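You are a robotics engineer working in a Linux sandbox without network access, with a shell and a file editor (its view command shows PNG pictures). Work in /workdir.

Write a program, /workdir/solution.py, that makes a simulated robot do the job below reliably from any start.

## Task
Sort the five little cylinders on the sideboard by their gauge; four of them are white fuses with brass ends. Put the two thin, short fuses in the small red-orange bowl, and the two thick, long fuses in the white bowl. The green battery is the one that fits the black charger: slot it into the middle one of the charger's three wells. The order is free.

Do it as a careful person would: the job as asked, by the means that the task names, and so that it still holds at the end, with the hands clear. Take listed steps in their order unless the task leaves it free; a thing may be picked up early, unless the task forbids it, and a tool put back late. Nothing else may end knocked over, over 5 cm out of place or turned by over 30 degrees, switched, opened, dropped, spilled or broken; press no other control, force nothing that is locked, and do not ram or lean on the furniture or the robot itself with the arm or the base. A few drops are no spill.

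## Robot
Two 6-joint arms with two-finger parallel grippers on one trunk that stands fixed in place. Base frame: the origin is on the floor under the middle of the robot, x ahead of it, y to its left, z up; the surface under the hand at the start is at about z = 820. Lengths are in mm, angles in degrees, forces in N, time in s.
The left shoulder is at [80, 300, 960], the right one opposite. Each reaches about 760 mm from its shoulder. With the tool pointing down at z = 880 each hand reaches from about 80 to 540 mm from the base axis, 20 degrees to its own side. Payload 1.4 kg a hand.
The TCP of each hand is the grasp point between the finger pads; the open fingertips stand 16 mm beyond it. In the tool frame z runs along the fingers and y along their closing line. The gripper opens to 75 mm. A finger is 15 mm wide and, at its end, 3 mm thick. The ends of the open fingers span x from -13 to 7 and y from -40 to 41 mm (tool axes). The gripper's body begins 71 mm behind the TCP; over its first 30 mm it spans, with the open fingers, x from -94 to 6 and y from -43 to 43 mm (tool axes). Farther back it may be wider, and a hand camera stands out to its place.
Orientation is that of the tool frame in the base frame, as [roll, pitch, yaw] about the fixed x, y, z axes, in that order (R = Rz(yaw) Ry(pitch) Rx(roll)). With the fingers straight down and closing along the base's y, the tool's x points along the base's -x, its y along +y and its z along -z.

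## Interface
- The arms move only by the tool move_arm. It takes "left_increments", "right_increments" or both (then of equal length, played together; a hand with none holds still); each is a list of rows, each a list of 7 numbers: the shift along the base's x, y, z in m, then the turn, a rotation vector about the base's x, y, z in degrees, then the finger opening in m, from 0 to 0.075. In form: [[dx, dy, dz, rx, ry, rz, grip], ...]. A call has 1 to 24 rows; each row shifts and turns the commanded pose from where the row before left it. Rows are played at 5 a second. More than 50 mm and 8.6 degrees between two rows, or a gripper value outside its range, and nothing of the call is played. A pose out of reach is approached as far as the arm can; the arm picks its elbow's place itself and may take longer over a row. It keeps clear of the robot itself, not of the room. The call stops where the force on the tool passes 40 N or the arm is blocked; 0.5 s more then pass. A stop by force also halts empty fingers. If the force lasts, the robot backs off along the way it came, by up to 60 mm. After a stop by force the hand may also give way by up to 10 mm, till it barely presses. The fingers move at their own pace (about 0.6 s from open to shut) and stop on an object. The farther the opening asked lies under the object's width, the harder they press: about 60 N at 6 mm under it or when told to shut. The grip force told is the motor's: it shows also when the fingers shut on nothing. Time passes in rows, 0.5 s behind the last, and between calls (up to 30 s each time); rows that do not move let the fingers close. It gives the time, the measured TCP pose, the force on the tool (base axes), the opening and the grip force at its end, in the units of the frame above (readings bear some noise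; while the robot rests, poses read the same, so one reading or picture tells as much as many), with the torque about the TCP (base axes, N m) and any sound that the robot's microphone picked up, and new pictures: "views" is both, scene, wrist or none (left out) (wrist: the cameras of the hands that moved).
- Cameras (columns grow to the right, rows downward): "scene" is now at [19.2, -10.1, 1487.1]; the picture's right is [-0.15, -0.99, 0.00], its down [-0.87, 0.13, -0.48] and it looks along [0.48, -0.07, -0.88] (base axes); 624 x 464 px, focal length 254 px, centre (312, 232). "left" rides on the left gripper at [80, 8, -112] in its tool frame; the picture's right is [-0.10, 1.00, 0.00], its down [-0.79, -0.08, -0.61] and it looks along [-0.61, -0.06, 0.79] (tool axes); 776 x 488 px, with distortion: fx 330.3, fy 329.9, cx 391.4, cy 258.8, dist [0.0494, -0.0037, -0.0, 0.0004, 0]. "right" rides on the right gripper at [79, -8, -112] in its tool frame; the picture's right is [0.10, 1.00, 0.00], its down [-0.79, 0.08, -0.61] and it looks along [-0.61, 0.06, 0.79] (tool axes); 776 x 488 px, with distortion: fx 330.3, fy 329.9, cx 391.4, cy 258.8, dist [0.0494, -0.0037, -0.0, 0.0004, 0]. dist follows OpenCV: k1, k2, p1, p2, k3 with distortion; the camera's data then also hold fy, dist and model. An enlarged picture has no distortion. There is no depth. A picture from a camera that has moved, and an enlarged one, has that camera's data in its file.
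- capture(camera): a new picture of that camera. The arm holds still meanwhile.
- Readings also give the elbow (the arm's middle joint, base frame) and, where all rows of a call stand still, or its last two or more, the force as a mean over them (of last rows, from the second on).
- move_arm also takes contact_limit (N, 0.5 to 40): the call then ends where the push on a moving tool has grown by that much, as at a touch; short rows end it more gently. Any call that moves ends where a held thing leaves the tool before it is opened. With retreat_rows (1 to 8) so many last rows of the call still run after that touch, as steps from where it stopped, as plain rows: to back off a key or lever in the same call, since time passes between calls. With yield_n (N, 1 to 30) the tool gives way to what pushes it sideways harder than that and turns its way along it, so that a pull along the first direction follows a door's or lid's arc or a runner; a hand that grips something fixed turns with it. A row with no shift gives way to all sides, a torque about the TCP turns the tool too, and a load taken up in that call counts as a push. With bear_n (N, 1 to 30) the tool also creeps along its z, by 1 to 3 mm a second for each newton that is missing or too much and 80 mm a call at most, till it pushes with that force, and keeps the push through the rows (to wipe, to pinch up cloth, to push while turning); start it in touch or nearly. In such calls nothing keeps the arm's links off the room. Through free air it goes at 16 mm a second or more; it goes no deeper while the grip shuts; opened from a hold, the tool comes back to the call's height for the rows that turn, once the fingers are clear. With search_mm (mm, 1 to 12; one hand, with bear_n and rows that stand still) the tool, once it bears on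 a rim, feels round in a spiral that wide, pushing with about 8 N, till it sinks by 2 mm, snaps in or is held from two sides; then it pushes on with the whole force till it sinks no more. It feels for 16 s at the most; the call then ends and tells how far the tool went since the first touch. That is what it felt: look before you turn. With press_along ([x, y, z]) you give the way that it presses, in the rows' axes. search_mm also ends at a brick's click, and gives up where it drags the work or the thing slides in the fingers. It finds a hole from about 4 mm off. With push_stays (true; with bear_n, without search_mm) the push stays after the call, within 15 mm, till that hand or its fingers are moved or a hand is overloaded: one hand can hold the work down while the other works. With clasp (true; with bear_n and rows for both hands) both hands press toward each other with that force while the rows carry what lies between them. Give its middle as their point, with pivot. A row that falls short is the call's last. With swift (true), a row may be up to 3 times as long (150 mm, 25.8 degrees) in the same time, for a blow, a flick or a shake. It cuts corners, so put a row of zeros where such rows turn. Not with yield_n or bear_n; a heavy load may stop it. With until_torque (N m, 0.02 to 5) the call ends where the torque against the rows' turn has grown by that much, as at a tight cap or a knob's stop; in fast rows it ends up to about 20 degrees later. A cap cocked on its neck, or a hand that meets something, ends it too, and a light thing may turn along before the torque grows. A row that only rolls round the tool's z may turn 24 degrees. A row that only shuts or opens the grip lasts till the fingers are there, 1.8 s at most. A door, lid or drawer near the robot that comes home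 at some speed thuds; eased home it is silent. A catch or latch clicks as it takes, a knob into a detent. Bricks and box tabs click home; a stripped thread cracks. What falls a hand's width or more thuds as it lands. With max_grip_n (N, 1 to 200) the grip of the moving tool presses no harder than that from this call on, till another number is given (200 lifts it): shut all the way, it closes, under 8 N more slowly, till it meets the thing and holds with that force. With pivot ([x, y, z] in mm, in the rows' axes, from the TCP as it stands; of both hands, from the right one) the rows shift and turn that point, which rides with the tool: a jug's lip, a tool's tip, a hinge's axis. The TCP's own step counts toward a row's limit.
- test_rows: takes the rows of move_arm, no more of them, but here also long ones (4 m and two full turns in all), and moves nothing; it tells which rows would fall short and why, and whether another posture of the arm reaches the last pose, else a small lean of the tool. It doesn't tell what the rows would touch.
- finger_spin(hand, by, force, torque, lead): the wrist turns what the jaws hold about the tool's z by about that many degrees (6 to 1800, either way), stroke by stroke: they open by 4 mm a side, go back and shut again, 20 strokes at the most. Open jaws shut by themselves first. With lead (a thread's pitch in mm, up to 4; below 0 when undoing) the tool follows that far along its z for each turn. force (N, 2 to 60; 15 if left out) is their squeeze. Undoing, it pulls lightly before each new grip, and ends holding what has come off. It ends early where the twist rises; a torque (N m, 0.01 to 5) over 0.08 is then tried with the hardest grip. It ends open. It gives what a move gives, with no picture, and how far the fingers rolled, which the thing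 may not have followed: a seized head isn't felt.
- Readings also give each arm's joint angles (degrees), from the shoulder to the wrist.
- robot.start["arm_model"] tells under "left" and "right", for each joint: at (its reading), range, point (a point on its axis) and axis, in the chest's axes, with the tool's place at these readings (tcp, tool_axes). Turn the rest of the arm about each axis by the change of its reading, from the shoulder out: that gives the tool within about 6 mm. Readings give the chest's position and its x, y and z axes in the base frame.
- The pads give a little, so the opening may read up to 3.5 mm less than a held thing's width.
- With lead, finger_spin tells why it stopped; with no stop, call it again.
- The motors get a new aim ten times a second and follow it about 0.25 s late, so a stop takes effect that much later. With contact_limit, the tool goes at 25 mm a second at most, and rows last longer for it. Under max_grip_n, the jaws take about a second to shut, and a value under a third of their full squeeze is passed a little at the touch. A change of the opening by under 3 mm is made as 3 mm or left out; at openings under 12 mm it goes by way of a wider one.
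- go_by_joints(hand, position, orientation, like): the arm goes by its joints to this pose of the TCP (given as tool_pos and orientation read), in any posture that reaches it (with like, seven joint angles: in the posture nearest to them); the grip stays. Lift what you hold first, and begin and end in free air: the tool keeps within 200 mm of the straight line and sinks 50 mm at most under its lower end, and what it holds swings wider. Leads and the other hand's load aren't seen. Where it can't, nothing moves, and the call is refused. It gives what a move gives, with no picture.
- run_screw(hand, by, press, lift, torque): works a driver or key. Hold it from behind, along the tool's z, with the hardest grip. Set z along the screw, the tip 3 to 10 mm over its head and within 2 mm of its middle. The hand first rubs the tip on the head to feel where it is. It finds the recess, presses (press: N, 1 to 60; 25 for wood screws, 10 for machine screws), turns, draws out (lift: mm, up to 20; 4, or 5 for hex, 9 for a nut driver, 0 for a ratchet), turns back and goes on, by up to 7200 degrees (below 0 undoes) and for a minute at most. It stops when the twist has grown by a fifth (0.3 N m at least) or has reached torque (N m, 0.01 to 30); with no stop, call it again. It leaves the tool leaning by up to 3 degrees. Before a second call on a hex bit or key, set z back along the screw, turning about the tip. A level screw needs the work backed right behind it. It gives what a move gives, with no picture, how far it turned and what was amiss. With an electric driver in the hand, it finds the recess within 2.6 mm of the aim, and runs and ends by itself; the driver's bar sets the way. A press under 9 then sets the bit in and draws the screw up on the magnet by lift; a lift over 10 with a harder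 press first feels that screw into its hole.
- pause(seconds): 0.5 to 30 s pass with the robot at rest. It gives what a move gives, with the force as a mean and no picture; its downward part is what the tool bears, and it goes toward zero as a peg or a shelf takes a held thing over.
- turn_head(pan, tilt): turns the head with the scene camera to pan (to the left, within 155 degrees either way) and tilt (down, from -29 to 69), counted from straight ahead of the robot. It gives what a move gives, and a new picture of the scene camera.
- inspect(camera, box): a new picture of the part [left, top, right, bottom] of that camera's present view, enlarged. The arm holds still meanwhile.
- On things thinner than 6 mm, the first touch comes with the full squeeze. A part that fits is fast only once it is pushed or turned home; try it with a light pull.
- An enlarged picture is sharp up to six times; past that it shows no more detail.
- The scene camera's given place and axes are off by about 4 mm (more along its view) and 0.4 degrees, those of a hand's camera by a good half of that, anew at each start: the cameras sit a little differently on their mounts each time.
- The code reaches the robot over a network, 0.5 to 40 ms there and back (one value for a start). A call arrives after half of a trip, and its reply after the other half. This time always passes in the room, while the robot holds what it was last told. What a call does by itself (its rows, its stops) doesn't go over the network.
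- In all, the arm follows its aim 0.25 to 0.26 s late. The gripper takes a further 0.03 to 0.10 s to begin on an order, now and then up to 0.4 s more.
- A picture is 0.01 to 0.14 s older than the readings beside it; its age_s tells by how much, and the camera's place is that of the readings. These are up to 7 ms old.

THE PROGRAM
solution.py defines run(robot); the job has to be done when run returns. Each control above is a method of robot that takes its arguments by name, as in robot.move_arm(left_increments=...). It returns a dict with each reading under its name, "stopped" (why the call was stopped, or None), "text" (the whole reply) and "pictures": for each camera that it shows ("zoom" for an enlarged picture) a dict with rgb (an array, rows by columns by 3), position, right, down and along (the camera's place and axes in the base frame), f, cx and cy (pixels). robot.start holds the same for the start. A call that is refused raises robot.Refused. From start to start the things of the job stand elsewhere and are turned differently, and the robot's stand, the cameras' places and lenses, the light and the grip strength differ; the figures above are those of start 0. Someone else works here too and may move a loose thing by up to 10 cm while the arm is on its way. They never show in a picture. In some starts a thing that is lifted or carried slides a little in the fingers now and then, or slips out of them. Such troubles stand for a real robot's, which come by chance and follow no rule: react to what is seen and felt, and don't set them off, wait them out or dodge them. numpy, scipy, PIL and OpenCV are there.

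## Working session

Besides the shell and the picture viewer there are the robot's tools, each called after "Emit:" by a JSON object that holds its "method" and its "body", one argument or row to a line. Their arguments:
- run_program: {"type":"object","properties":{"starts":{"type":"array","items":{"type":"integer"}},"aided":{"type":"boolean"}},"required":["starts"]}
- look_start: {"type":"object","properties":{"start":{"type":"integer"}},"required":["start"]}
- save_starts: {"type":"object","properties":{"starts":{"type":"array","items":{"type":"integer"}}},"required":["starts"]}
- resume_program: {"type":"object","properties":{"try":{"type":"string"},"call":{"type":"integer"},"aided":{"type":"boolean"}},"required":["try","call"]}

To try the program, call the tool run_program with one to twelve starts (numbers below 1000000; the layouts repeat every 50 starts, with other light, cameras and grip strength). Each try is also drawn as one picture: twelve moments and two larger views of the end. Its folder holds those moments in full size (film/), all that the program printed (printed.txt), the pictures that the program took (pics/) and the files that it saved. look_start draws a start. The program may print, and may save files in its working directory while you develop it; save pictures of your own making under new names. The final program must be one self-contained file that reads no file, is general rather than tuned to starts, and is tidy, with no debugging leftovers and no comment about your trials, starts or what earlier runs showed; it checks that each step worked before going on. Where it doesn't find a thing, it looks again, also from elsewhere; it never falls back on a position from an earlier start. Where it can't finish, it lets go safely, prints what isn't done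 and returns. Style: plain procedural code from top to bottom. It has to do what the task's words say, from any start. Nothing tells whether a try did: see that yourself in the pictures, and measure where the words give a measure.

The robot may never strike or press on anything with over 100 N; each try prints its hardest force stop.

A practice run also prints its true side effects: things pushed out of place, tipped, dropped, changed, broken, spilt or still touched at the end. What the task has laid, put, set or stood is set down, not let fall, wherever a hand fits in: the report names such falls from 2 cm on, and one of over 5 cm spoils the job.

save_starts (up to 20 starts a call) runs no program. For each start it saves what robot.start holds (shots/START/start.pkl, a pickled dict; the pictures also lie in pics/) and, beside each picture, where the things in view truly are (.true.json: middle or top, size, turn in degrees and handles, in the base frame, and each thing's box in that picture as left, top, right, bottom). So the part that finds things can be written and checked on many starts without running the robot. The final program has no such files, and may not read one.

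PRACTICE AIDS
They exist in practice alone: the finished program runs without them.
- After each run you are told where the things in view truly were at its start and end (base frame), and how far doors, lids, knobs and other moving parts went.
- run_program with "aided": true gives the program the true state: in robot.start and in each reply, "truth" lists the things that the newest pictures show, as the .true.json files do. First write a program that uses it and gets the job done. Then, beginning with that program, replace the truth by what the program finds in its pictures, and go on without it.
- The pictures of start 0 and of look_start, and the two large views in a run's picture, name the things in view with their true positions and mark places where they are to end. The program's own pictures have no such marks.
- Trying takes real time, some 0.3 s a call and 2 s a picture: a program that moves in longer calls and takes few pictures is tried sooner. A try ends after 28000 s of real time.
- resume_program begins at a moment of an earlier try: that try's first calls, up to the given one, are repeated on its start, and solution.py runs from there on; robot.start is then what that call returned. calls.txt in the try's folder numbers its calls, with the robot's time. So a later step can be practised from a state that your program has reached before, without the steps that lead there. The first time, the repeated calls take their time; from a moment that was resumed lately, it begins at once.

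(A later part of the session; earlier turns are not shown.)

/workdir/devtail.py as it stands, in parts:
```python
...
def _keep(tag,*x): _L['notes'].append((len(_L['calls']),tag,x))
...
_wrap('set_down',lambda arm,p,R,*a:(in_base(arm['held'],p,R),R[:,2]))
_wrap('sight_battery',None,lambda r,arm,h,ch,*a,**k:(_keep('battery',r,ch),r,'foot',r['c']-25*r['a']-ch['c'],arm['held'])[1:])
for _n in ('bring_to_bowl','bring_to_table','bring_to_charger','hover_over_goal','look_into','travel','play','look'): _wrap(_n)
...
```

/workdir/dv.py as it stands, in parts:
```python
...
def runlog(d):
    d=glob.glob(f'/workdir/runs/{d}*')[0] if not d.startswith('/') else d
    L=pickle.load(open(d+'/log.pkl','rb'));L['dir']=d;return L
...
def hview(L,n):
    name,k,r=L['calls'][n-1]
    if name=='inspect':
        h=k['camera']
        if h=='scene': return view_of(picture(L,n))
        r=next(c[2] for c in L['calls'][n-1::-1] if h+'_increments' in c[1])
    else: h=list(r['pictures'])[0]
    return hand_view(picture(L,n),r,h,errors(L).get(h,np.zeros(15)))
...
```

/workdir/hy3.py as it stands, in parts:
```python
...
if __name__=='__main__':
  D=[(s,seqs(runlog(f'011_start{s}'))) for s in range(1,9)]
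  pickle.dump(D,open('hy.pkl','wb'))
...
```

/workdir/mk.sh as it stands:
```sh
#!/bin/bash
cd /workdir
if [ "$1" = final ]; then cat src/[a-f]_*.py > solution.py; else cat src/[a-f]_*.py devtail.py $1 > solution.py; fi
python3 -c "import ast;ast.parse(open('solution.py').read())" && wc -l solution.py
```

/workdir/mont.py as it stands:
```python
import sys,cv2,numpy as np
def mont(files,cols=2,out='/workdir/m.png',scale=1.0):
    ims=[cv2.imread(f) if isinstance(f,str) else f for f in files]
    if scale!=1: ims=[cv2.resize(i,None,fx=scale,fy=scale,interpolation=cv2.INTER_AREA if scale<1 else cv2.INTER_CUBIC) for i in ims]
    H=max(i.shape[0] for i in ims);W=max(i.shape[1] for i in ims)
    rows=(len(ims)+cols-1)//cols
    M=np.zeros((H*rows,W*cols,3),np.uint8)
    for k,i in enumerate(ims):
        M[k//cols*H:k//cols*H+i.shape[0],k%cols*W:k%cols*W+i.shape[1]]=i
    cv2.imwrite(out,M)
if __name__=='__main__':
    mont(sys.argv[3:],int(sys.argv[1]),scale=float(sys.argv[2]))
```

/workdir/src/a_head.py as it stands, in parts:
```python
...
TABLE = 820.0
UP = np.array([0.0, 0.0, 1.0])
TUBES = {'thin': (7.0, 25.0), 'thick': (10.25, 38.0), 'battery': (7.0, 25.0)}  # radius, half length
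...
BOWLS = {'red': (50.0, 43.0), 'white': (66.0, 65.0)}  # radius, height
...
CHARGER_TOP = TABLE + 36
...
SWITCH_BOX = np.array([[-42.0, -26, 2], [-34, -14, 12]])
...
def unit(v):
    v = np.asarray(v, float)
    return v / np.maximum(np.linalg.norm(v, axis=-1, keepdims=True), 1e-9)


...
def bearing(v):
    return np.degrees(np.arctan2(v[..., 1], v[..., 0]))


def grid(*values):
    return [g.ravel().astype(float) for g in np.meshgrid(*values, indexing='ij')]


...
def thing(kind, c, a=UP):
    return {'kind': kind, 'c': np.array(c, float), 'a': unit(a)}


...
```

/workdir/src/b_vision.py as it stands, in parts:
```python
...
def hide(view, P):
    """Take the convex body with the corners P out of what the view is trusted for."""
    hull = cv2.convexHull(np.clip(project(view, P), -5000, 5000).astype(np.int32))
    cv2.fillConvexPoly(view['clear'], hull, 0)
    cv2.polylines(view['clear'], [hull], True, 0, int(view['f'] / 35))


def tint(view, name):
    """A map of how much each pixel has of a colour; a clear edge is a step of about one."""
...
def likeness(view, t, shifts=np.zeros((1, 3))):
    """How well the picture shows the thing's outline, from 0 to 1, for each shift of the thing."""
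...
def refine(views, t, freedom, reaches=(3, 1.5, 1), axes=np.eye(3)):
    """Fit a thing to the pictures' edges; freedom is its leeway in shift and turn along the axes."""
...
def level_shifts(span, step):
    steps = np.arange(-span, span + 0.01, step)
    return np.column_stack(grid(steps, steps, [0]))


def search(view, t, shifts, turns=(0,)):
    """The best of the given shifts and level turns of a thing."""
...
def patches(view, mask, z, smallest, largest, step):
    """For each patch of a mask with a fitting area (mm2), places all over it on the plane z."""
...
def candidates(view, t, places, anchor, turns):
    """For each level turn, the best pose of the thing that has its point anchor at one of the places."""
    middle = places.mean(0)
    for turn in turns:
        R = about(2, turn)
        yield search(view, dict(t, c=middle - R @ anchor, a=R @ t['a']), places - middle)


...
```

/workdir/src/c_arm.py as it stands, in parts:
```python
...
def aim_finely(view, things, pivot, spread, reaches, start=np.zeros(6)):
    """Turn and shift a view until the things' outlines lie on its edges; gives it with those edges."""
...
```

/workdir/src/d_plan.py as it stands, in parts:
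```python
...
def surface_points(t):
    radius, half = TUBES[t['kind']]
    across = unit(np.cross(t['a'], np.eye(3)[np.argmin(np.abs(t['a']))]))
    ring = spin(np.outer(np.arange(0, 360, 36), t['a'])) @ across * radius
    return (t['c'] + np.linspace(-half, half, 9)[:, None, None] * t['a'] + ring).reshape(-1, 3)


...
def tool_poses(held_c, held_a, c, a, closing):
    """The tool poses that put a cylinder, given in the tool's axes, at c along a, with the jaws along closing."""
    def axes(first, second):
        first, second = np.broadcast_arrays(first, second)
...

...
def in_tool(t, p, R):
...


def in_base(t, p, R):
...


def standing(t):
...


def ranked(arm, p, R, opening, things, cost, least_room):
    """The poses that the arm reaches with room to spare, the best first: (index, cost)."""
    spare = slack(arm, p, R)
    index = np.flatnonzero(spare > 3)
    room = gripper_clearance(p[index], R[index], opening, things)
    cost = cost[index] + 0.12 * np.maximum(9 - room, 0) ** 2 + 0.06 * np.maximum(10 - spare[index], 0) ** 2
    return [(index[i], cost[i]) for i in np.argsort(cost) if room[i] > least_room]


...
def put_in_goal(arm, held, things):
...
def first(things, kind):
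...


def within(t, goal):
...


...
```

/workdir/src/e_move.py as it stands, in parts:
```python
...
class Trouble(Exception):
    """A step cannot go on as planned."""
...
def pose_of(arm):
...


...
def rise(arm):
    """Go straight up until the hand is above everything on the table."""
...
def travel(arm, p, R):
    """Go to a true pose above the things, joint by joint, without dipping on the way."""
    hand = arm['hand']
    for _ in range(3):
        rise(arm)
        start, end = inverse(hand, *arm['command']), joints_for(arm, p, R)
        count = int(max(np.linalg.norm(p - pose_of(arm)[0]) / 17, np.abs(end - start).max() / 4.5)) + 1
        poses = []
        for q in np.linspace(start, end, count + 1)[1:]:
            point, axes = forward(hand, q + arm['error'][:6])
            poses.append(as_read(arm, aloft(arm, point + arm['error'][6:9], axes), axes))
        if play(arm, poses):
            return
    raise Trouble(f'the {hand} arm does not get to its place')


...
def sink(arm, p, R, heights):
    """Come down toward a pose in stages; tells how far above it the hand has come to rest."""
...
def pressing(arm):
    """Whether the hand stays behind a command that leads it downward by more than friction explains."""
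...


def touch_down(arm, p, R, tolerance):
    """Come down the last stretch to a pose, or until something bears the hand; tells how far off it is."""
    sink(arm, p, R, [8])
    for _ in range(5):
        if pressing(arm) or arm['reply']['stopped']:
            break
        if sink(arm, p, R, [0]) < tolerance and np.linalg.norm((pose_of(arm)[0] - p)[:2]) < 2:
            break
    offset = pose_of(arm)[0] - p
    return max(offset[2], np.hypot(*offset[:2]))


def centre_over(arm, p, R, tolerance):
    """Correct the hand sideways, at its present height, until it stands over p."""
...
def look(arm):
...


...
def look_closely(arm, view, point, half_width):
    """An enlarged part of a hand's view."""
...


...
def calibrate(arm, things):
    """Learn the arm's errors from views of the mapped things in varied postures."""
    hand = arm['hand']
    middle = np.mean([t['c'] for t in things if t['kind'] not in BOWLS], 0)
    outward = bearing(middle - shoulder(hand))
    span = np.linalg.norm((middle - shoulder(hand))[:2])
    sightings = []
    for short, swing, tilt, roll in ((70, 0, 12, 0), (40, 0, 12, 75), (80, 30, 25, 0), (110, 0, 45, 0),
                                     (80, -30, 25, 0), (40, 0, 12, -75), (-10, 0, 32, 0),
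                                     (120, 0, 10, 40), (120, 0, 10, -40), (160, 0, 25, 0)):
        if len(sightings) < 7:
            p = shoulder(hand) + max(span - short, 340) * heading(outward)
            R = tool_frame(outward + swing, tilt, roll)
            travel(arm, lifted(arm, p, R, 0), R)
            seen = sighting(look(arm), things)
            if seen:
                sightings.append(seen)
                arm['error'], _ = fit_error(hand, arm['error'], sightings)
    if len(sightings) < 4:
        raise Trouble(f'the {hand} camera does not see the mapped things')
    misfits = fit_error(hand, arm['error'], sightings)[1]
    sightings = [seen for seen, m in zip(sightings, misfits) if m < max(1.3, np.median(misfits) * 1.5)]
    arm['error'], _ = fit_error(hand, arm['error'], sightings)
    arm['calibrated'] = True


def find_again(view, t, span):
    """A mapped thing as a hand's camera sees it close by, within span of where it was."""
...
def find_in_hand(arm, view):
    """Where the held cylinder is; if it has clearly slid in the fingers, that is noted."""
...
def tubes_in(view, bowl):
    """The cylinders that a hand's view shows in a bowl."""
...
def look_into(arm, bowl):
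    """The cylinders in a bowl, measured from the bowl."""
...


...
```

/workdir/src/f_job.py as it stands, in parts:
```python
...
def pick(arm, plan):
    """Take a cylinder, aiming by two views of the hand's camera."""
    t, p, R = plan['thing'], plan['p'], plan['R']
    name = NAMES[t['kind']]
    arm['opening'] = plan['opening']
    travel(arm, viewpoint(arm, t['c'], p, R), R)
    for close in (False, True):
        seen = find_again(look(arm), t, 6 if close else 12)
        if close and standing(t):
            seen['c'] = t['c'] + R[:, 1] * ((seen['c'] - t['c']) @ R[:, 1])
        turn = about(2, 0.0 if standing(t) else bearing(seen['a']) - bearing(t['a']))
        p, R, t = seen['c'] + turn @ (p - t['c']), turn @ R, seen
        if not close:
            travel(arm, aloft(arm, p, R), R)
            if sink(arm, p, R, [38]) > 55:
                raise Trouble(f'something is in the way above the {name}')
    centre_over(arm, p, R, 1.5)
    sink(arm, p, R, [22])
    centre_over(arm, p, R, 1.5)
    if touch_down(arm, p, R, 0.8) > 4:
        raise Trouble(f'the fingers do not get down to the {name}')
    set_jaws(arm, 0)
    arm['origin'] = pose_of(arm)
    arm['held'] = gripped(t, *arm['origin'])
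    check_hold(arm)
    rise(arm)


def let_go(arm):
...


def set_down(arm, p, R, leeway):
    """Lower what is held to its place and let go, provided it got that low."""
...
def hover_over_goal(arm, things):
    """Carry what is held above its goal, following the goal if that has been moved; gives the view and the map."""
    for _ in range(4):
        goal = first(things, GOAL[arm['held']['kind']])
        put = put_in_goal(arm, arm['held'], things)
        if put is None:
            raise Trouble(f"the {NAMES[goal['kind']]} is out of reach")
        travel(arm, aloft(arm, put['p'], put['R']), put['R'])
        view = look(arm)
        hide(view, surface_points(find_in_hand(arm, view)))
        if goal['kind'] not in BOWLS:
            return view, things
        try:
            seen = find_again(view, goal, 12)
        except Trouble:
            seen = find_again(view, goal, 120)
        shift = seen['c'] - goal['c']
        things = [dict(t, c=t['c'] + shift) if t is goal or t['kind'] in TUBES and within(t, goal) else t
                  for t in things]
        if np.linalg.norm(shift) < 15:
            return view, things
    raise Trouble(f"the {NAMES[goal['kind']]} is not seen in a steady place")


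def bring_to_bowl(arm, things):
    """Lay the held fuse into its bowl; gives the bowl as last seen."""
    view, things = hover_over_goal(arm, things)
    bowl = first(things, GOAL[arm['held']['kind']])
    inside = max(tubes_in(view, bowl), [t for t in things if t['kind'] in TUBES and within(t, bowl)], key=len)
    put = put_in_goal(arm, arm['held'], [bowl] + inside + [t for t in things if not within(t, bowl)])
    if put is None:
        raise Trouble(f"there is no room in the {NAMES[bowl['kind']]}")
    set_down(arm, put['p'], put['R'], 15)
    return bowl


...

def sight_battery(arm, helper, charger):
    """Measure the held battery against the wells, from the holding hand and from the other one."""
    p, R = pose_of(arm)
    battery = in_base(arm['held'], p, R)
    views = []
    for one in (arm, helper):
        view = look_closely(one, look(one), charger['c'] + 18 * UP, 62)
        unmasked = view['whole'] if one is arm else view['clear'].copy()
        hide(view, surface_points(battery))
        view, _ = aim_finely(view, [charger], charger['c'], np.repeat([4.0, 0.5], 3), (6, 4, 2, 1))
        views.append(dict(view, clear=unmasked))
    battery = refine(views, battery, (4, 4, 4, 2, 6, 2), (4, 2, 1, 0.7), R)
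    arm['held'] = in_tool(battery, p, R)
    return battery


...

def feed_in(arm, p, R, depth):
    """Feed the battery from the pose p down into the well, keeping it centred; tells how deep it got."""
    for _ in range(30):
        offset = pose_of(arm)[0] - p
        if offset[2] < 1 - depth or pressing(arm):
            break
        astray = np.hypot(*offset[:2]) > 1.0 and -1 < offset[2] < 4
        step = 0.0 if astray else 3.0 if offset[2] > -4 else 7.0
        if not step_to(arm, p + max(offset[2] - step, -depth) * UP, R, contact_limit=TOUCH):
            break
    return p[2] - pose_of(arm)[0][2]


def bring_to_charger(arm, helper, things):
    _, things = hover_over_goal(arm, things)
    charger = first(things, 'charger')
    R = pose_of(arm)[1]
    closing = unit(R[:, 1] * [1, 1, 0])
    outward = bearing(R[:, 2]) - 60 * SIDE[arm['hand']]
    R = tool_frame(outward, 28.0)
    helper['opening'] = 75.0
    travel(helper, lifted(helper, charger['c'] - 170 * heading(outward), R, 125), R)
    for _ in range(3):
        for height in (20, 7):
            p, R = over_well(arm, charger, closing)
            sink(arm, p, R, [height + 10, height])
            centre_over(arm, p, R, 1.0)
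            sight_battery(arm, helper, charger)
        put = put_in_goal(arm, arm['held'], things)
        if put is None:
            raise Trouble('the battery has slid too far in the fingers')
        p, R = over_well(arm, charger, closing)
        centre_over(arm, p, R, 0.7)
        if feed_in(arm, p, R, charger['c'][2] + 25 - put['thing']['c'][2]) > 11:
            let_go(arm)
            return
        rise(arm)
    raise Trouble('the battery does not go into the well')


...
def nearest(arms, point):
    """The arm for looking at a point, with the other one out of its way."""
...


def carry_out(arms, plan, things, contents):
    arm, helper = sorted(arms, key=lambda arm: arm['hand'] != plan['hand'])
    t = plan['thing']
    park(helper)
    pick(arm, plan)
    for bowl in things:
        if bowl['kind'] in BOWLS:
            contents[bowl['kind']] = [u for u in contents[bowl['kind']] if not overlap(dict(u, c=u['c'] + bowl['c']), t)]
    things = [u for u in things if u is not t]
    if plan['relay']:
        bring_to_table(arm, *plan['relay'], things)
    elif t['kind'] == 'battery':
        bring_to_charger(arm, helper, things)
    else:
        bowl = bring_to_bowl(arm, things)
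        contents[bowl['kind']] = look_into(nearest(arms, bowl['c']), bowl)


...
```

```bash
cd /workdir && python3 - <<'EOF'
def sub(p,a,b,n=1):
    s=open(p).read();assert s.count(a)==n,(p,a,s.count(a));open(p,'w').write(s.replace(a,b))
J='src/f_job.py'
sub(J,'''        seen = find_again(look(arm), t, 6 if close else 12)
        if close and standing(t):
            seen['c'] = t['c'] + R[:, 1] * ((seen['c'] - t['c']) @ R[:, 1])
''','''        view = look(arm)
        seen = find_again(view, t, 8 if close else 20)
        if close:  # a flat view tells little along its line of sight
            sight, shift = unit(seen['c'] - view['p']), seen['c'] - t['c']
            seen['c'] = t['c'] + (shift - sight * (shift @ sight)) * [1, 1, 0]
''')
sub(J,"seen = find_again(view, goal, 12)","seen = find_again(view, goal, 20)")
sub(J,"if np.linalg.norm(shift) < 15:","if np.linalg.norm(shift) < 20:")
s=open(J).read()
a=s.index('def sight_battery');b=s.index('def feed_in')
s=s[:a]+'''def sight_battery(arm, helper, charger, held, span):
    """Measure the battery against the wells from both hands; gives where it seems to sit in the tool's axes."""
    p, R = pose_of(arm)
    battery = in_base(held, p, R)
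    views = []
    for one in (arm, helper):
        view = look_closely(one, look(one), charger['c'] + 18 * UP, 62)
        unmasked = view['whole'] if one is arm else view['clear'].copy()
        hide(view, surface_points(battery))
        start = np.r_[charger['c'] - search(view, charger, level_shifts(18, 1.5))['c'], 0, 0, 0]
        view, _ = aim_finely(view, [charger], charger['c'], np.repeat([4.0, 0.5], 3), (4, 2, 1), start)
        if likeness(view, charger)[0] < (0.2 if one is arm else 0.6):
            raise Trouble('the charger is not where it was')
        views.append(dict(view, clear=unmasked))
    shifts = np.column_stack(grid(*(np.arange(-reach, reach + 0.1, 1.5) for reach in (span, span, span / 2))))
    battery['c'] += shifts[np.argmax(np.prod([likeness(view, battery, shifts) for view in views], 0))]
    battery = refine(views, battery, (4, 4, 4, 2, 6, 2), (3, 2, 1, 0.7), R)
    if min(likeness(view, battery)[0] for view in views) < 0.3:
        raise Trouble('the battery is not seen over the well')
    return in_tool(battery, p, R)


def over_well(held, charger, closing):
    """The pose that holds the battery upright with its foot in the middle well's mouth."""
    return tool_poses(held['c'], held['a'], charger['c'] + 25 * UP, UP, closing)


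'''+s[b:]
a=s.index("    for _ in range(3):\n        for height in (20, 7):");b=s.index("    raise Trouble('the battery does not go")
s=s[:a]+'''    held = arm['held']
    for _ in range(3):
        for height, span in ((24, 15), (11, 6)):
            p, R = over_well(held, charger, closing)
            sink(arm, p, R, [height + 10, height])
            centre_over(arm, p, R, 1.0)
            held = sight_battery(arm, helper, charger, held, span)
        put = put_in_goal(arm, arm['held'], things)
        if put is None:
            raise Trouble('the battery has slid too far in the fingers')
        p, R = over_well(held, charger, closing)
        centre_over(arm, p, R, 0.7)
        if feed_in(arm, p, R, charger['c'][2] + 25 - put['thing']['c'][2]) > 11:
            let_go(arm)
            return
        rise(arm)
        find_in_hand(arm, look(arm))
'''+s[b:]
open(J,'w').write(s)
sub(J,'''    set_down(arm, put['p'], put['R'], 15)
    return bowl
''','''    set_down(arm, put['p'], put['R'], 15)
    return bowl, [dict(t, c=t['c'] - bowl['c']) for t in inside + [put['thing']]]
''')
sub(J,'''    """Lay the held fuse into its bowl; gives the bowl as last seen."""''','''    """Lay the held fuse into its bowl; gives the bowl and, measured from it, what should now lie there."""''')
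sub(J,'''        bowl = bring_to_bowl(arm, things)
        contents[bowl['kind']] = look_into(nearest(arms, bowl['c']), bowl)
''','''        bowl, laid = bring_to_bowl(arm, things)
        contents[bowl['kind']] = laid
        seen = look_into(nearest(arms, bowl['c']), bowl)
        if len(seen) >= len(laid) or not first(seen, t['kind']):  # else one fuse hides the other
            contents[bowl['kind']] = seen
''')
M='src/e_move.py'
sub(M,'''    sink(arm, p, R, [8])
    for _ in range(5):
        if pressing(arm) or arm['reply']['stopped']:
            break
        if sink(arm, p, R, [0]) < tolerance and np.linalg.norm((pose_of(arm)[0] - p)[:2]) < 2:
            break
    offset''','''    sink(arm, p, R, [8])
    arrivals = 0
    for _ in range(5):
        if pressing(arm) or arm['reply']['stopped'] or arrivals >= 2:
            break
        if sink(arm, p, R, [0]) < tolerance:
            arrivals += 2 if np.linalg.norm((pose_of(arm)[0] - p)[:2]) < 2 else 1
    offset''')
sub(M,'''    middle = np.mean([t['c'] for t in things if t['kind'] not in BOWLS], 0)
''','''    middle = np.mean([t['c'] for t in things if t['kind'] not in BOWLS] or [[550, 0, TABLE]], 0)
''')
sub(J,"if touch_down(arm, p, R, 0.8) > 4:","if touch_down(arm, p, R, 0.8) > 4.5:")
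sub('src/d_plan.py',"0.06 * np.maximum(10 - spare[index], 0) ** 2","0.1 * np.maximum(10 - spare[index], 0) ** 2")
sub('devtail.py',"""(_keep('battery',r,ch),r,'foot',r['c']-25*r['a']-ch['c'],arm['held'])[1:])""","""(lambda b:(_keep('battery',b,ch),b,'foot',b['c']-25*b['a']-ch['c'],r,arm['held'])[1:])(in_base(r,*pose_of(arm))))""")
EOF
./mk.sh; cat lay.py; cat t4.py | head -40; ls shots | tr '\n' ' '
```

```text
1613 solution.py
from dv import *
def from_truth(T):
    out=[]
    for t in T:
        n=t['name'];c=np.array(t.get('centre',t.get('top')),float)
        if 'fuse' in n:
            k='thin' if '30' in n else 'thick';c[2]=820+TUBES[k][0];out.append(thing(k,c,heading(t['yaw']+90.)))
        elif n=='rechargeable battery': out.append(thing('battery',c))
        elif 'bowl' in n: c[2]=820;out.append(thing('red' if 'salsa' in n else 'white',c))
        elif 'well' in n: c[2]=856;out.append(thing('charger',c,[1,0,0]))
    return out
def layout(s):
    T={}
    for c in ['scene','left','right']:
        for t in json.load(open(f'shots/{s}/pics/000_{c}.true.json'))['things']: T[(t['name'],tuple(t.get('centre',t.get('top'))))]=t
    return from_truth(T.values())
if __name__=='__main__':
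  arms=[{'hand':h,'error':np.zeros(15),'failed':[]} for h in SIDE]
  for s in range(int(sys.argv[1]),int(sys.argv[2])):
    M=layout(s);t0=time.time()
    if not first(M,'red'): M.append(thing('red',[500,-330,820]))
    if not first(M,'white'): M.append(thing('white',[480,300,820]))
    W=first(M,'charger')['c'];line=[]
    for t in M:
        if t['kind'] in TUBES:
            p=direct_plan(arms,t,M)
            if p is None or p['cost']>12:
                X,Y=grid(np.arange(W[0]-195,W[0]-80,20),range(-100,101,20));S=np.c_[X,Y,0*X+820]
                room=np.min([distance(S+[0,0,10],u) for u in M if u is not t],0)
                S=S[np.argsort(-np.minimum(room,70)+0.2*np.linalg.norm(S-[430,0,820],axis=1))]
                p2=relay_plan(arms,t,M,S,(0,)) or relay_plan(arms,t,M,S,(-45,-30,-15,15,30,45))
                if p is None or (p2 and p2['cost']<p['cost']): p=p2
            line.append(f"{t['kind'][:4]}:"+(f"NONE{t['c'][:2]}{bearing(t['a']):.0f}" if p is None else f"{p['hand'][0]}{'R' if p['relay'] else ''}{p['pitch']:.0f}/{p['cost']:.0f}"))
    print(s,W[:2],' '.join(line),'%.1fs'%(time.time()-t0),flush=True)
import pickle
from vis import *
from kin import *
from mont import mont
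log=pickle.load(open('runs/006_start0/log.pkl','rb'));ims=[]
for r in log:
    if r['tag']=='scene':
        v=view_of(r['pictures']['zoom']);p,R=r['pose'];im=(255*(v['rgb'][...,::-1]/255.)**0.6).astype(np.uint8).copy()
        ax=0 if abs(R[:,1]@unit(p-v['p']))>0.7 else 1
        for a in range(-100,101,20):
            for z in range(-200,21,20):
                t=np.zeros(3);t[ax]=a;t[2]=z;q=project(v,p+R@t)
                cv2.circle(im,(int(q[0]+.5),int(q[1]+.5)),2 if a==0 or z==0 else 1,(0,0,255) if a>=0 else (0,200,0),-1)
        ims.append(im)
mont(ims,2,scale=1.4)
0 1 10 11 12 13 14 15 16 17 18 19 2 20 21 22 23 24 25 26 27 28 29 3 4 5 6 7 8 9 
```

```bash
cd /workdir && python3 - <<'EOF'
def sub(p,a,b,n=1):
    s=open(p).read();assert s.count(a)==n,(p,a,s.count(a));open(p,'w').write(s.replace(a,b))
sub('src/f_job.py',"inside = max(tubes_in(view, bowl), [t for t in things if t['kind'] in TUBES and within(t, bowl)], key=len)","inside = max([t for t in things if t['kind'] in TUBES and within(t, bowl)], tubes_in(view, bowl), key=len)")
EOF
cat > ch.py <<'EOF'
from dv import *
for s in range(1,9):
    L=runlog(f'011_start{s}');out=[]
    N=[n for n,tag,x in L['notes'] if tag=='survey']
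    for n in (N[0],N[-1]):
        ms=[m for m in range(n-10,n+1) if m>0 and L['calls'][m-1][0]=='inspect' and L['calls'][m-1][1]['camera']=='scene'][:3]
        for m in ms:
            v=hview(L,m);sw=SWITCH_BOX.mean(0);g=[]
            for places in patches(v,tint(v,'red')>0.5,CHARGER_TOP+sw[2],60,400,2):
                c=max(candidates(v,thing('charger',UP,[1,0,0]),places,sw,range(0,360,5)),key=lambda t:t['score'])
                c=refine([v],c,(10,10,0.1,0.1,0.1,10),(4,2,1))
                if c['score']>0.2: out.append('%d:%s%.0f/%.2f'%(m,c['c'][:2],bearing(c['a']),c['score']))
    print(s,*out)
EOF
python3 ch.py; (python3 lay.py 9 20 > l0.txt & python3 lay.py 20 30 > l1.txt; wait); cat l0.txt l1.txt
```

```text
1 6:[681.3 192.8]2/0.22 7:[700.7 -38.3]1/0.97 7:[682.  193.1]2/0.22 363:[681.2 192.8]2/0.22 364:[700.8 -38.4]1/0.85 364:[682.1 192.7]1/0.23
2 7:[641.6 -30.1]-0/0.94 377:[641.6 -30. ]-0/0.86
3 6:[680.1 159.7]1/0.22 7:[696.7 -74.8]0/0.98 8:[696.5 -74.7]0/0.98 171:[680.3 159.4]1/0.21 172:[696.8 -74.7]-0/0.84 173:[696.8 -74.7]-0/0.80
4 7:[593.2  23.4]-1/0.96 637:[593.   23.5]-1/0.91
5 6:[685.1 247.1]0/0.23 7:[702.1  17.3]-0/0.97 303:[685.  247.1]0/0.23 304:[702.1  17.2]-0/0.85 304:[670.6 195.9]-77/0.20
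6 7:[593.9  16.2]0/0.95 220:[593.7  16.3]0/0.87
7 7:[644.1 -76.6]0/0.98 8:[643.9 -76.7]1/0.96 273:[644.  -76.6]-0/0.89 274:[643.9 -76.7]1/0.82
8 6:[640.2 206.7]2/0.20 7:[657.3 -27.7]0/0.97 7:[640.1 206.5]2/0.23 291:[657.3 -27.8]0/0.88 291:[639.9 206.1]2/0.23
9 [650. -30.] thin:r15/2 thin:r10/2 thic:r50/10 thic:l10/0 batt:l60/3 2.0s
10 [700.  20.] thin:r30/3 thin:lR40/7 thic:l35/1 thic:l25/1 batt:l60/3 3.3s
11 [650.  20.] thin:r10/2 thin:r20/2 thic:l35/2 thic:l25/1 batt:l60/3 2.8s
12 [650.  20.] thin:r20/3 thin:r40/5 thic:l30/5 thic:l10/0 batt:l60/3 1.6s
13 [650. -30.] thin:r10/2 thin:r10/2 thic:rR45/6 thic:l10/0 batt:l60/3 2.8s
14 [700. -30.] thin:r15/2 thin:r25/2 thic:rR30/6 thic:l10/0 batt:r60/4 2.5s
15 [700. -80.] thin:r25/5 thin:r20/2 thic:rR40/6 thic:l35/1 batt:r60/4 2.9s
16 [650. -30.] thin:r20/2 thin:r0/7 thic:rR30/6 thic:l10/0 batt:l60/3 4.4s
17 [600. -30.] thin:r10/2 thin:r10/2 thic:rR20/5 thic:l10/0 batt:l60/3 5.0s
18 [650. -30.] thin:r10/2 thin:r30/3 thic:rR20/5 thic:l10/0 batt:l60/3 2.5s
19 [700.  20.] thin:r15/2 thin:r45/5 thic:l40/4 thic:l10/0 batt:l60/3 0.9s
20 [600.  20.] thin:r10/2 thin:r0/2 thic:rR10/4 thic:l10/0 batt:l60/3 5.2s
21 [600.  20.] thin:r10/2 thin:l50/8 thic:l20/1 thic:l25/1 batt:l60/3 2.0s
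22 [650.  20.] thin:r10/2 thin:r50/7 thic:l35/1 thic:l10/0 batt:l60/3 1.5s
23 [650.  20.] thin:r40/3 thin:r30/3 thic:l30/1 thic:l10/1 batt:l60/3 1.0s
24 [600. -30.] thin:r10/2 thin:r10/2 thic:r35/1 thic:r35/2 batt:l55/3 3.0s
25 [600.  20.] thin:r10/2 thin:r5/2 thic:l45/11 thic:l10/0 batt:r60/3 2.7s
26 [600.  20.] thin:r10/2 thin:r35/3 thic:l15/0 thic:l10/0 batt:l60/3 1.7s
27 [700.  20.] thin:r30/3 thin:r30/4 thic:rR35/11 thic:l20/5 batt:l60/3 2.8s
28 [650. -30.] thin:r20/2 thin:r20/2 thic:l35/1 thic:l10/0 batt:l60/3 2.6s
29 [600.  20.] thin:r10/2 thin:r10/2 thic:l35/2 thic:l10/0 batt:l60/3 2.5s
```

```bash
cd /workdir && ./mk.sh
```

```text
1613 solution.py
```

Emit:
{"method": "run_program", "body": {
  "starts": [9,10,11,12,13,14,15,16,17,18,19,20],
  "aided": true
}}

```text
start 9: the program ran to its end; ended at 500 s after 256 calls; force stops 0; side effects: none; picture: runs/013_start9/film.png
truly, at the start (base frame, mm): 30 A cartridge fuse middle [466.0, -288.0, 827.0], turned -139.0 degrees; salsa bowl middle [553.0, -323.0, 842.0], turned -177.0 degrees; 30 A cartridge fuse middle [411.0, -43.0, 827.0], turned -164.0 degrees; 60 A cartridge fuse middle [551.0, -235.0, 830.0], turned -93.0 degrees; soup bowl middle [473.0, 226.0, 852.0], turned 43.0 degrees; 60 A cartridge fuse middle [441.0, 57.0, 830.0], turned -32.0 degrees; rechargeable battery middle [491.0, -100.0, 845.0], turned 144.0 degrees; charger well 2 top [650.0, -30.0, 832.0], turned -90.0 degrees; safe key C middle [509.0, -626.0, 874.0], slid to -0.0 (shut 0.0, open 2.0); safe key 7 middle [509.0, -626.0, 906.0], slid to -0.0 (shut 0.0, open 2.0); safe key 4 middle [509.0, -626.0, 938.0], slid to -0.0 (shut 0.0, open 2.0); safe key 0 middle [509.0, -660.0, 874.0], slid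 to -0.0 (shut 0.0, open 2.0); safe key 8 middle [509.0, -660.0, 906.0], slid to -0.0 (shut 0.0, open 2.0); safe key 1 middle [509.0, -626.0, 970.0], slid to -0.0 (shut 0.0, open 2.0); safe key 5 middle [509.0, -660.0, 938.0], slid to -0.0 (shut 0.0, open 2.0); safe key 2 middle [509.0, -660.0, 970.0], slid to -0.0 (shut 0.0, open 2.0)
truly, at the end (base frame, mm): 30 A cartridge fuse middle [551.0, -335.0, 834.0], turned -96.0 degrees; salsa bowl middle [553.0, -323.0, 842.0], turned -177.0 degrees; 30 A cartridge fuse middle [555.0, -314.0, 834.0], turned 86.0 degrees; 60 A cartridge fuse middle [471.0, 206.0, 845.0], turned -73.0 degrees; soup bowl middle [473.0, 226.0, 852.0], turned 43.0 degrees; 60 A cartridge fuse middle [473.0, 227.0, 839.0], turned -106.0 degrees; rechargeable battery middle [648.0, -28.0, 857.0], turned 159.0 degrees; charger well 2 top [650.0, -30.0, 832.0], turned -90.0 degrees; key card middle [490.0, 480.0, 821.0], turned 102.0 degrees; safe key 1 middle [509.0, -626.0, 970.0], slid to -0.0 (shut 0.0, open 2.0); safe key 4 middle [509.0, -626.0, 938.0], slid to -0.0 (shut 0.0, open 2.0); safe key 7 middle [509.0, -626.0, 906.0], slid to -0.0 (shut 0.0, open 2.0); safe key C middle [509.0, -626.0, 874.0], slid to -0.0 (shut 0.0, open 2.0); safe key 2 middle [509.0, -660.0, 970.0], slid to -0.0 (shut 0.0, open 2.0); safe key 5 middle [509.0, -660.0, 938.0], slid to -0.0 (shut 0.0, open 2.0); safe key 8 middle [509.0, -660.0, 906.0], slid to -0.0 (shut 0.0, open 2.0)
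truly, parts that move: safe key C slides from 0 (shut) to 2 (open) mm: -0 at the start, -0 to -0 on the way, -0 at the end; safe key 7 slides from 0 (shut) to 2 (open) mm: -0 at the start, -0 to -0 on the way, -0 at the end; safe key 4 slides from 0 (shut) to 2 (open) mm: -0 at the start, -0 to -0 on the way, -0 at the end; safe key 0 slides from 0 (shut) to 2 (open) mm: -0 at the start, -0 to -0 on the way, -0 at the end; safe key 8 slides from 0 (shut) to 2 (open) mm: -0 at the start, -0 to -0 on the way, -0 at the end; safe key 1 slides from 0 (shut) to 2 (open) mm: -0 at the start, -0 to -0 on the way, -0 at the end; safe key 5 slides from 0 (shut) to 2 (open) mm: -0 at the start, -0 to -0 on the way, -0 at the end; safe key 2 slides from 0 (shut) to 2 (open) mm: -0 at the start, -0 to -0 on the way, -0 at the end
Setback: the white bowl is not where it was.
Done: the fuses are in their bowls and the battery is in the middle well.

start 10: the program ran to its end; ended at 501 s after 273 calls; force stops 0; side effects: none; picture: runs/013_start10/film.png
truly, at the start (base frame, mm): 30 A cartridge fuse middle [510.0, -32.0, 827.0], turned -82.0 degrees; salsa bowl middle [519.0, -246.0, 842.0], turned -8.0 degrees; 30 A cartridge fuse middle [651.0, 135.0, 827.0], turned -90.0 degrees; 60 A cartridge fuse middle [580.0, -6.0, 830.0], turned 31.0 degrees; soup bowl middle [558.0, 328.0, 852.0], turned 30.0 degrees; 60 A cartridge fuse middle [570.0, 82.0, 830.0], turned -100.0 degrees; rechargeable battery middle [501.0, 4.0, 845.0], turned -146.0 degrees; charger well 2 top [700.0, 20.0, 832.0], turned -90.0 degrees; key card middle [540.0, 530.0, 821.0], turned 102.0 degrees; vaporiser switch middle [674.0, 240.0, 832.0], slid to -0.0 (shut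 0.0, open 8.0); safe key C middle [559.0, -576.0, 874.0], slid to -0.0 (shut 0.0, open 2.0); sideboard top drawer middle [587.0, 417.0, 652.0], slid to 0.0 (shut 0.0, open 312.0); games drawer middle [596.0, -90.0, 713.0], slid to 0.0 (shut 0.0, open 312.0); mosquito vaporiser middle [730.0, 240.0, 835.0], turned -90.0 degrees; torch switch middle [706.0, 488.0, 866.0], slid to 0.0 (shut 0.0, open 14.0); router middle [780.0, -280.0, 905.0], turned -90.0 degrees
truly, at the end (base frame, mm): 30 A cartridge fuse middle [518.0, -256.0, 834.0], turned -81.0 degrees; salsa bowl middle [519.0, -246.0, 842.0], turned -8.0 degrees; 30 A cartridge fuse middle [518.0, -235.0, 834.0], turned -78.0 degrees; 60 A cartridge fuse middle [558.0, 312.0, 843.0], turned 89.0 degrees; soup bowl middle [558.0, 328.0, 852.0], turned 30.0 degrees; 60 A cartridge fuse middle [558.0, 332.0, 840.0], turned -91.0 degrees; rechargeable battery middle [700.0, 21.0, 857.0], turned -137.0 degrees; charger well 2 top [700.0, 20.0, 832.0], turned -90.0 degrees; key card middle [540.0, 530.0, 821.0], turned 102.0 degrees; safe key 1 middle [559.0, -576.0, 970.0], slid to -0.0 (shut 0.0, open 2.0); safe key 4 middle [559.0, -576.0, 938.0], slid to -0.0 (shut 0.0, open 2.0); safe key 7 middle [559.0, -576.0, 906.0], slid to -0.0 (shut 0.0, open 2.0); safe key 2 middle [559.0, -610.0, 970.0], slid to -0.0 (shut 0.0, open 2.0); safe key C middle [559.0, -576.0, 874.0], slid to -0.0 (shut 0.0, open 2.0); safe key 5 middle [559.0, -610.0, 938.0], slid to -0.0 (shut 0.0, open 2.0); safe key 8 middle [559.0, -610.0, 906.0], slid to -0.0 (shut 0.0, open 2.0)
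truly, parts that move: vaporiser switch slides from 0 (shut) to 8 (open) mm: -0 at the start, -0 to -0 on the way, -0 at the end; safe key C slides from 0 (shut) to 2 (open) mm: -0 at the start, -0 to -0 on the way, -0 at the end; sideboard top drawer slides from 0 (shut) to 312 (open) mm: 0 at the start, 0 to 0 on the way, 0 at the end; games drawer slides from 0 (shut) to 312 (open) mm: 0 at the start, 0 to 0 on the way, 0 at the end; torch switch slides from 0 (shut) to 14 (open) mm: 0 at the start, 0 to 0 on the way, 0 at the end; safe door turns from 0 (shut) to 100 (open) degrees: 0 at the start, 0 to 0 on the way, 0 at the end; bedding drawer slides from 0 (shut) to 312 (open) mm: 0 at the start, 0 to 0 on the way, 0 at the end; charger switch slides from 0 (shut) to 14 (open) mm: 0 at the start, 0 to 0 on the way, 0 at the end
Setback: the thick fuse is not where it was.
Done: the fuses are in their bowls and the battery is in the middle well.

start 11: the program ran to its end; ended at 399 s after 212 calls; force stops 0; side effects: none; picture: runs/013_start11/film.png
truly, at the start (base frame, mm): 30 A cartridge fuse middle [457.0, -53.0, 827.0], turned 39.0 degrees; salsa bowl middle [476.0, -221.0, 842.0], turned 174.0 degrees; 30 A cartridge fuse middle [452.0, 46.0, 827.0], turned -101.0 degrees; 60 A cartridge fuse middle [535.0, -60.0, 830.0], turned -67.0 degrees; soup bowl middle [482.0, 232.0, 852.0], turned -3.0 degrees; 60 A cartridge fuse middle [512.0, 26.0, 830.0], turned -6.0 degrees; rechargeable battery middle [437.0, 2.0, 845.0], turned 66.0 degrees; charger well 2 top [650.0, 20.0, 832.0], turned -90.0 degrees; key card middle [490.0, 530.0, 821.0], turned 102.0 degrees; mosquito vaporiser middle [680.0, 240.0, 835.0], turned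 -90.0 degrees; sideboard top drawer middle [537.0, 417.0, 652.0], slid to 0.0 (shut 0.0, open 312.0); games drawer middle [546.0, -90.0, 713.0], slid to 0.0 (shut 0.0, open 312.0); router middle [730.0, -280.0, 905.0], turned -90.0 degrees; router switch middle [727.0, -330.0, 869.0], slid to 14.0 (shut 0.0, open 14.0); dynamo torch middle [697.0, 481.0, 840.0], turned -100.0 degrees; charger switch middle [612.0, 0.0, 863.0], slid to 0.0 (shut 0.0, open 14.0)
truly, at the end (base frame, mm): 30 A cartridge fuse middle [478.0, -233.0, 834.0], turned -79.0 degrees; salsa bowl middle [476.0, -221.0, 842.0], turned 175.0 degrees; 30 A cartridge fuse middle [474.0, -210.0, 834.0], turned -67.0 degrees; 60 A cartridge fuse middle [479.0, 214.0, 844.0], turned -95.0 degrees; soup bowl middle [482.0, 232.0, 852.0], turned -3.0 degrees; 60 A cartridge fuse middle [482.0, 234.0, 839.0], turned 83.0 degrees; rechargeable battery middle [649.0, 22.0, 857.0], turned 77.0 degrees; charger well 2 top [650.0, 20.0, 832.0], turned -90.0 degrees; key card middle [490.0, 530.0, 821.0], turned 102.0 degrees; safe key 1 middle [509.0, -576.0, 970.0], slid to -0.0 (shut 0.0, open 2.0); safe key 4 middle [509.0, -576.0, 938.0], slid to -0.0 (shut 0.0, open 2.0); safe key 7 middle [509.0, -576.0, 906.0], slid to -0.0 (shut 0.0, open 2.0); safe key 2 middle [509.0, -610.0, 970.0], slid to -0.0 (shut 0.0, open 2.0); safe key C middle [509.0, -576.0, 874.0], slid to -0.0 (shut 0.0, open 2.0); safe key 5 middle [509.0, -610.0, 938.0], slid to -0.0 (shut 0.0, open 2.0); safe key 8 middle [509.0, -610.0, 906.0], slid to -0.0 (shut 0.0, open 2.0)
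truly, parts that move: sideboard top drawer slides from 0 (shut) to 312 (open) mm: 0 at the start, 0 to 0 on the way, 0 at the end; games drawer slides from 0 (shut) to 312 (open) mm: 0 at the start, 0 to 0 on the way, 0 at the end; router switch slides from 0 (shut) to 14 (open) mm: 14 at the start, 14 to 14 on the way, 14 at the end; charger switch slides from 0 (shut) to 14 (open) mm: 0 at the start, 0 to 0 on the way, 0 at the end; safe door turns from 0 (shut) to 100 (open) degrees: 0 at the start, 0 to 0 on the way, 0 at the end; bedding drawer slides from 0 (shut) to 312 (open) mm: 0 at the start, 0 to 0 on the way, 0 at the end; vaporiser switch slides from 0 (shut) to 8 (open) mm: -0 at the start, -0 to -0 on the way, -0 at the end; safe key 1 slides from 0 (shut) to 2 (open) mm: -0 at the start, -0 to -0 on the way, -0 at the end
Done: the fuses are in their bowls and the battery is in the middle well.

start 12: the program ran to its end; ended at 402 s after 213 calls; force stops 0; side effects: none; picture: runs/013_start12/film.png
truly, at the start (base frame, mm): 30 A cartridge fuse middle [495.0, -192.0, 827.0], turned 4.0 degrees; salsa bowl middle [581.0, -196.0, 842.0], turned -86.0 degrees; 30 A cartridge fuse middle [520.0, 34.0, 827.0], turned 14.0 degrees; 60 A cartridge fuse middle [521.0, -69.0, 830.0], turned 126.0 degrees; soup bowl middle [525.0, 327.0, 852.0], turned 76.0 degrees; 60 A cartridge fuse middle [513.0, 144.0, 830.0], turned 159.0 degrees; rechargeable battery middle [424.0, -18.0, 845.0], turned 175.0 degrees; charger well 2 top [650.0, 20.0, 832.0], turned -90.0 degrees; vaporiser switch middle [624.0, 240.0, 832.0], slid to -0.0 (shut 0.0, open 8.0); key card middle [490.0, 530.0, 821.0], turned 102.0 degrees; mosquito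 vaporiser middle [680.0, 240.0, 835.0], turned -90.0 degrees; sideboard top drawer middle [537.0, 417.0, 652.0], slid to 0.0 (shut 0.0, open 312.0); safe key C middle [509.0, -576.0, 874.0], slid to -0.0 (shut 0.0, open 2.0); games drawer middle [546.0, -90.0, 713.0], slid to 0.0 (shut 0.0, open 312.0); torch switch middle [656.0, 488.0, 866.0], slid to 0.0 (shut 0.0, open 14.0); router middle [730.0, -280.0, 905.0], turned -90.0 degrees
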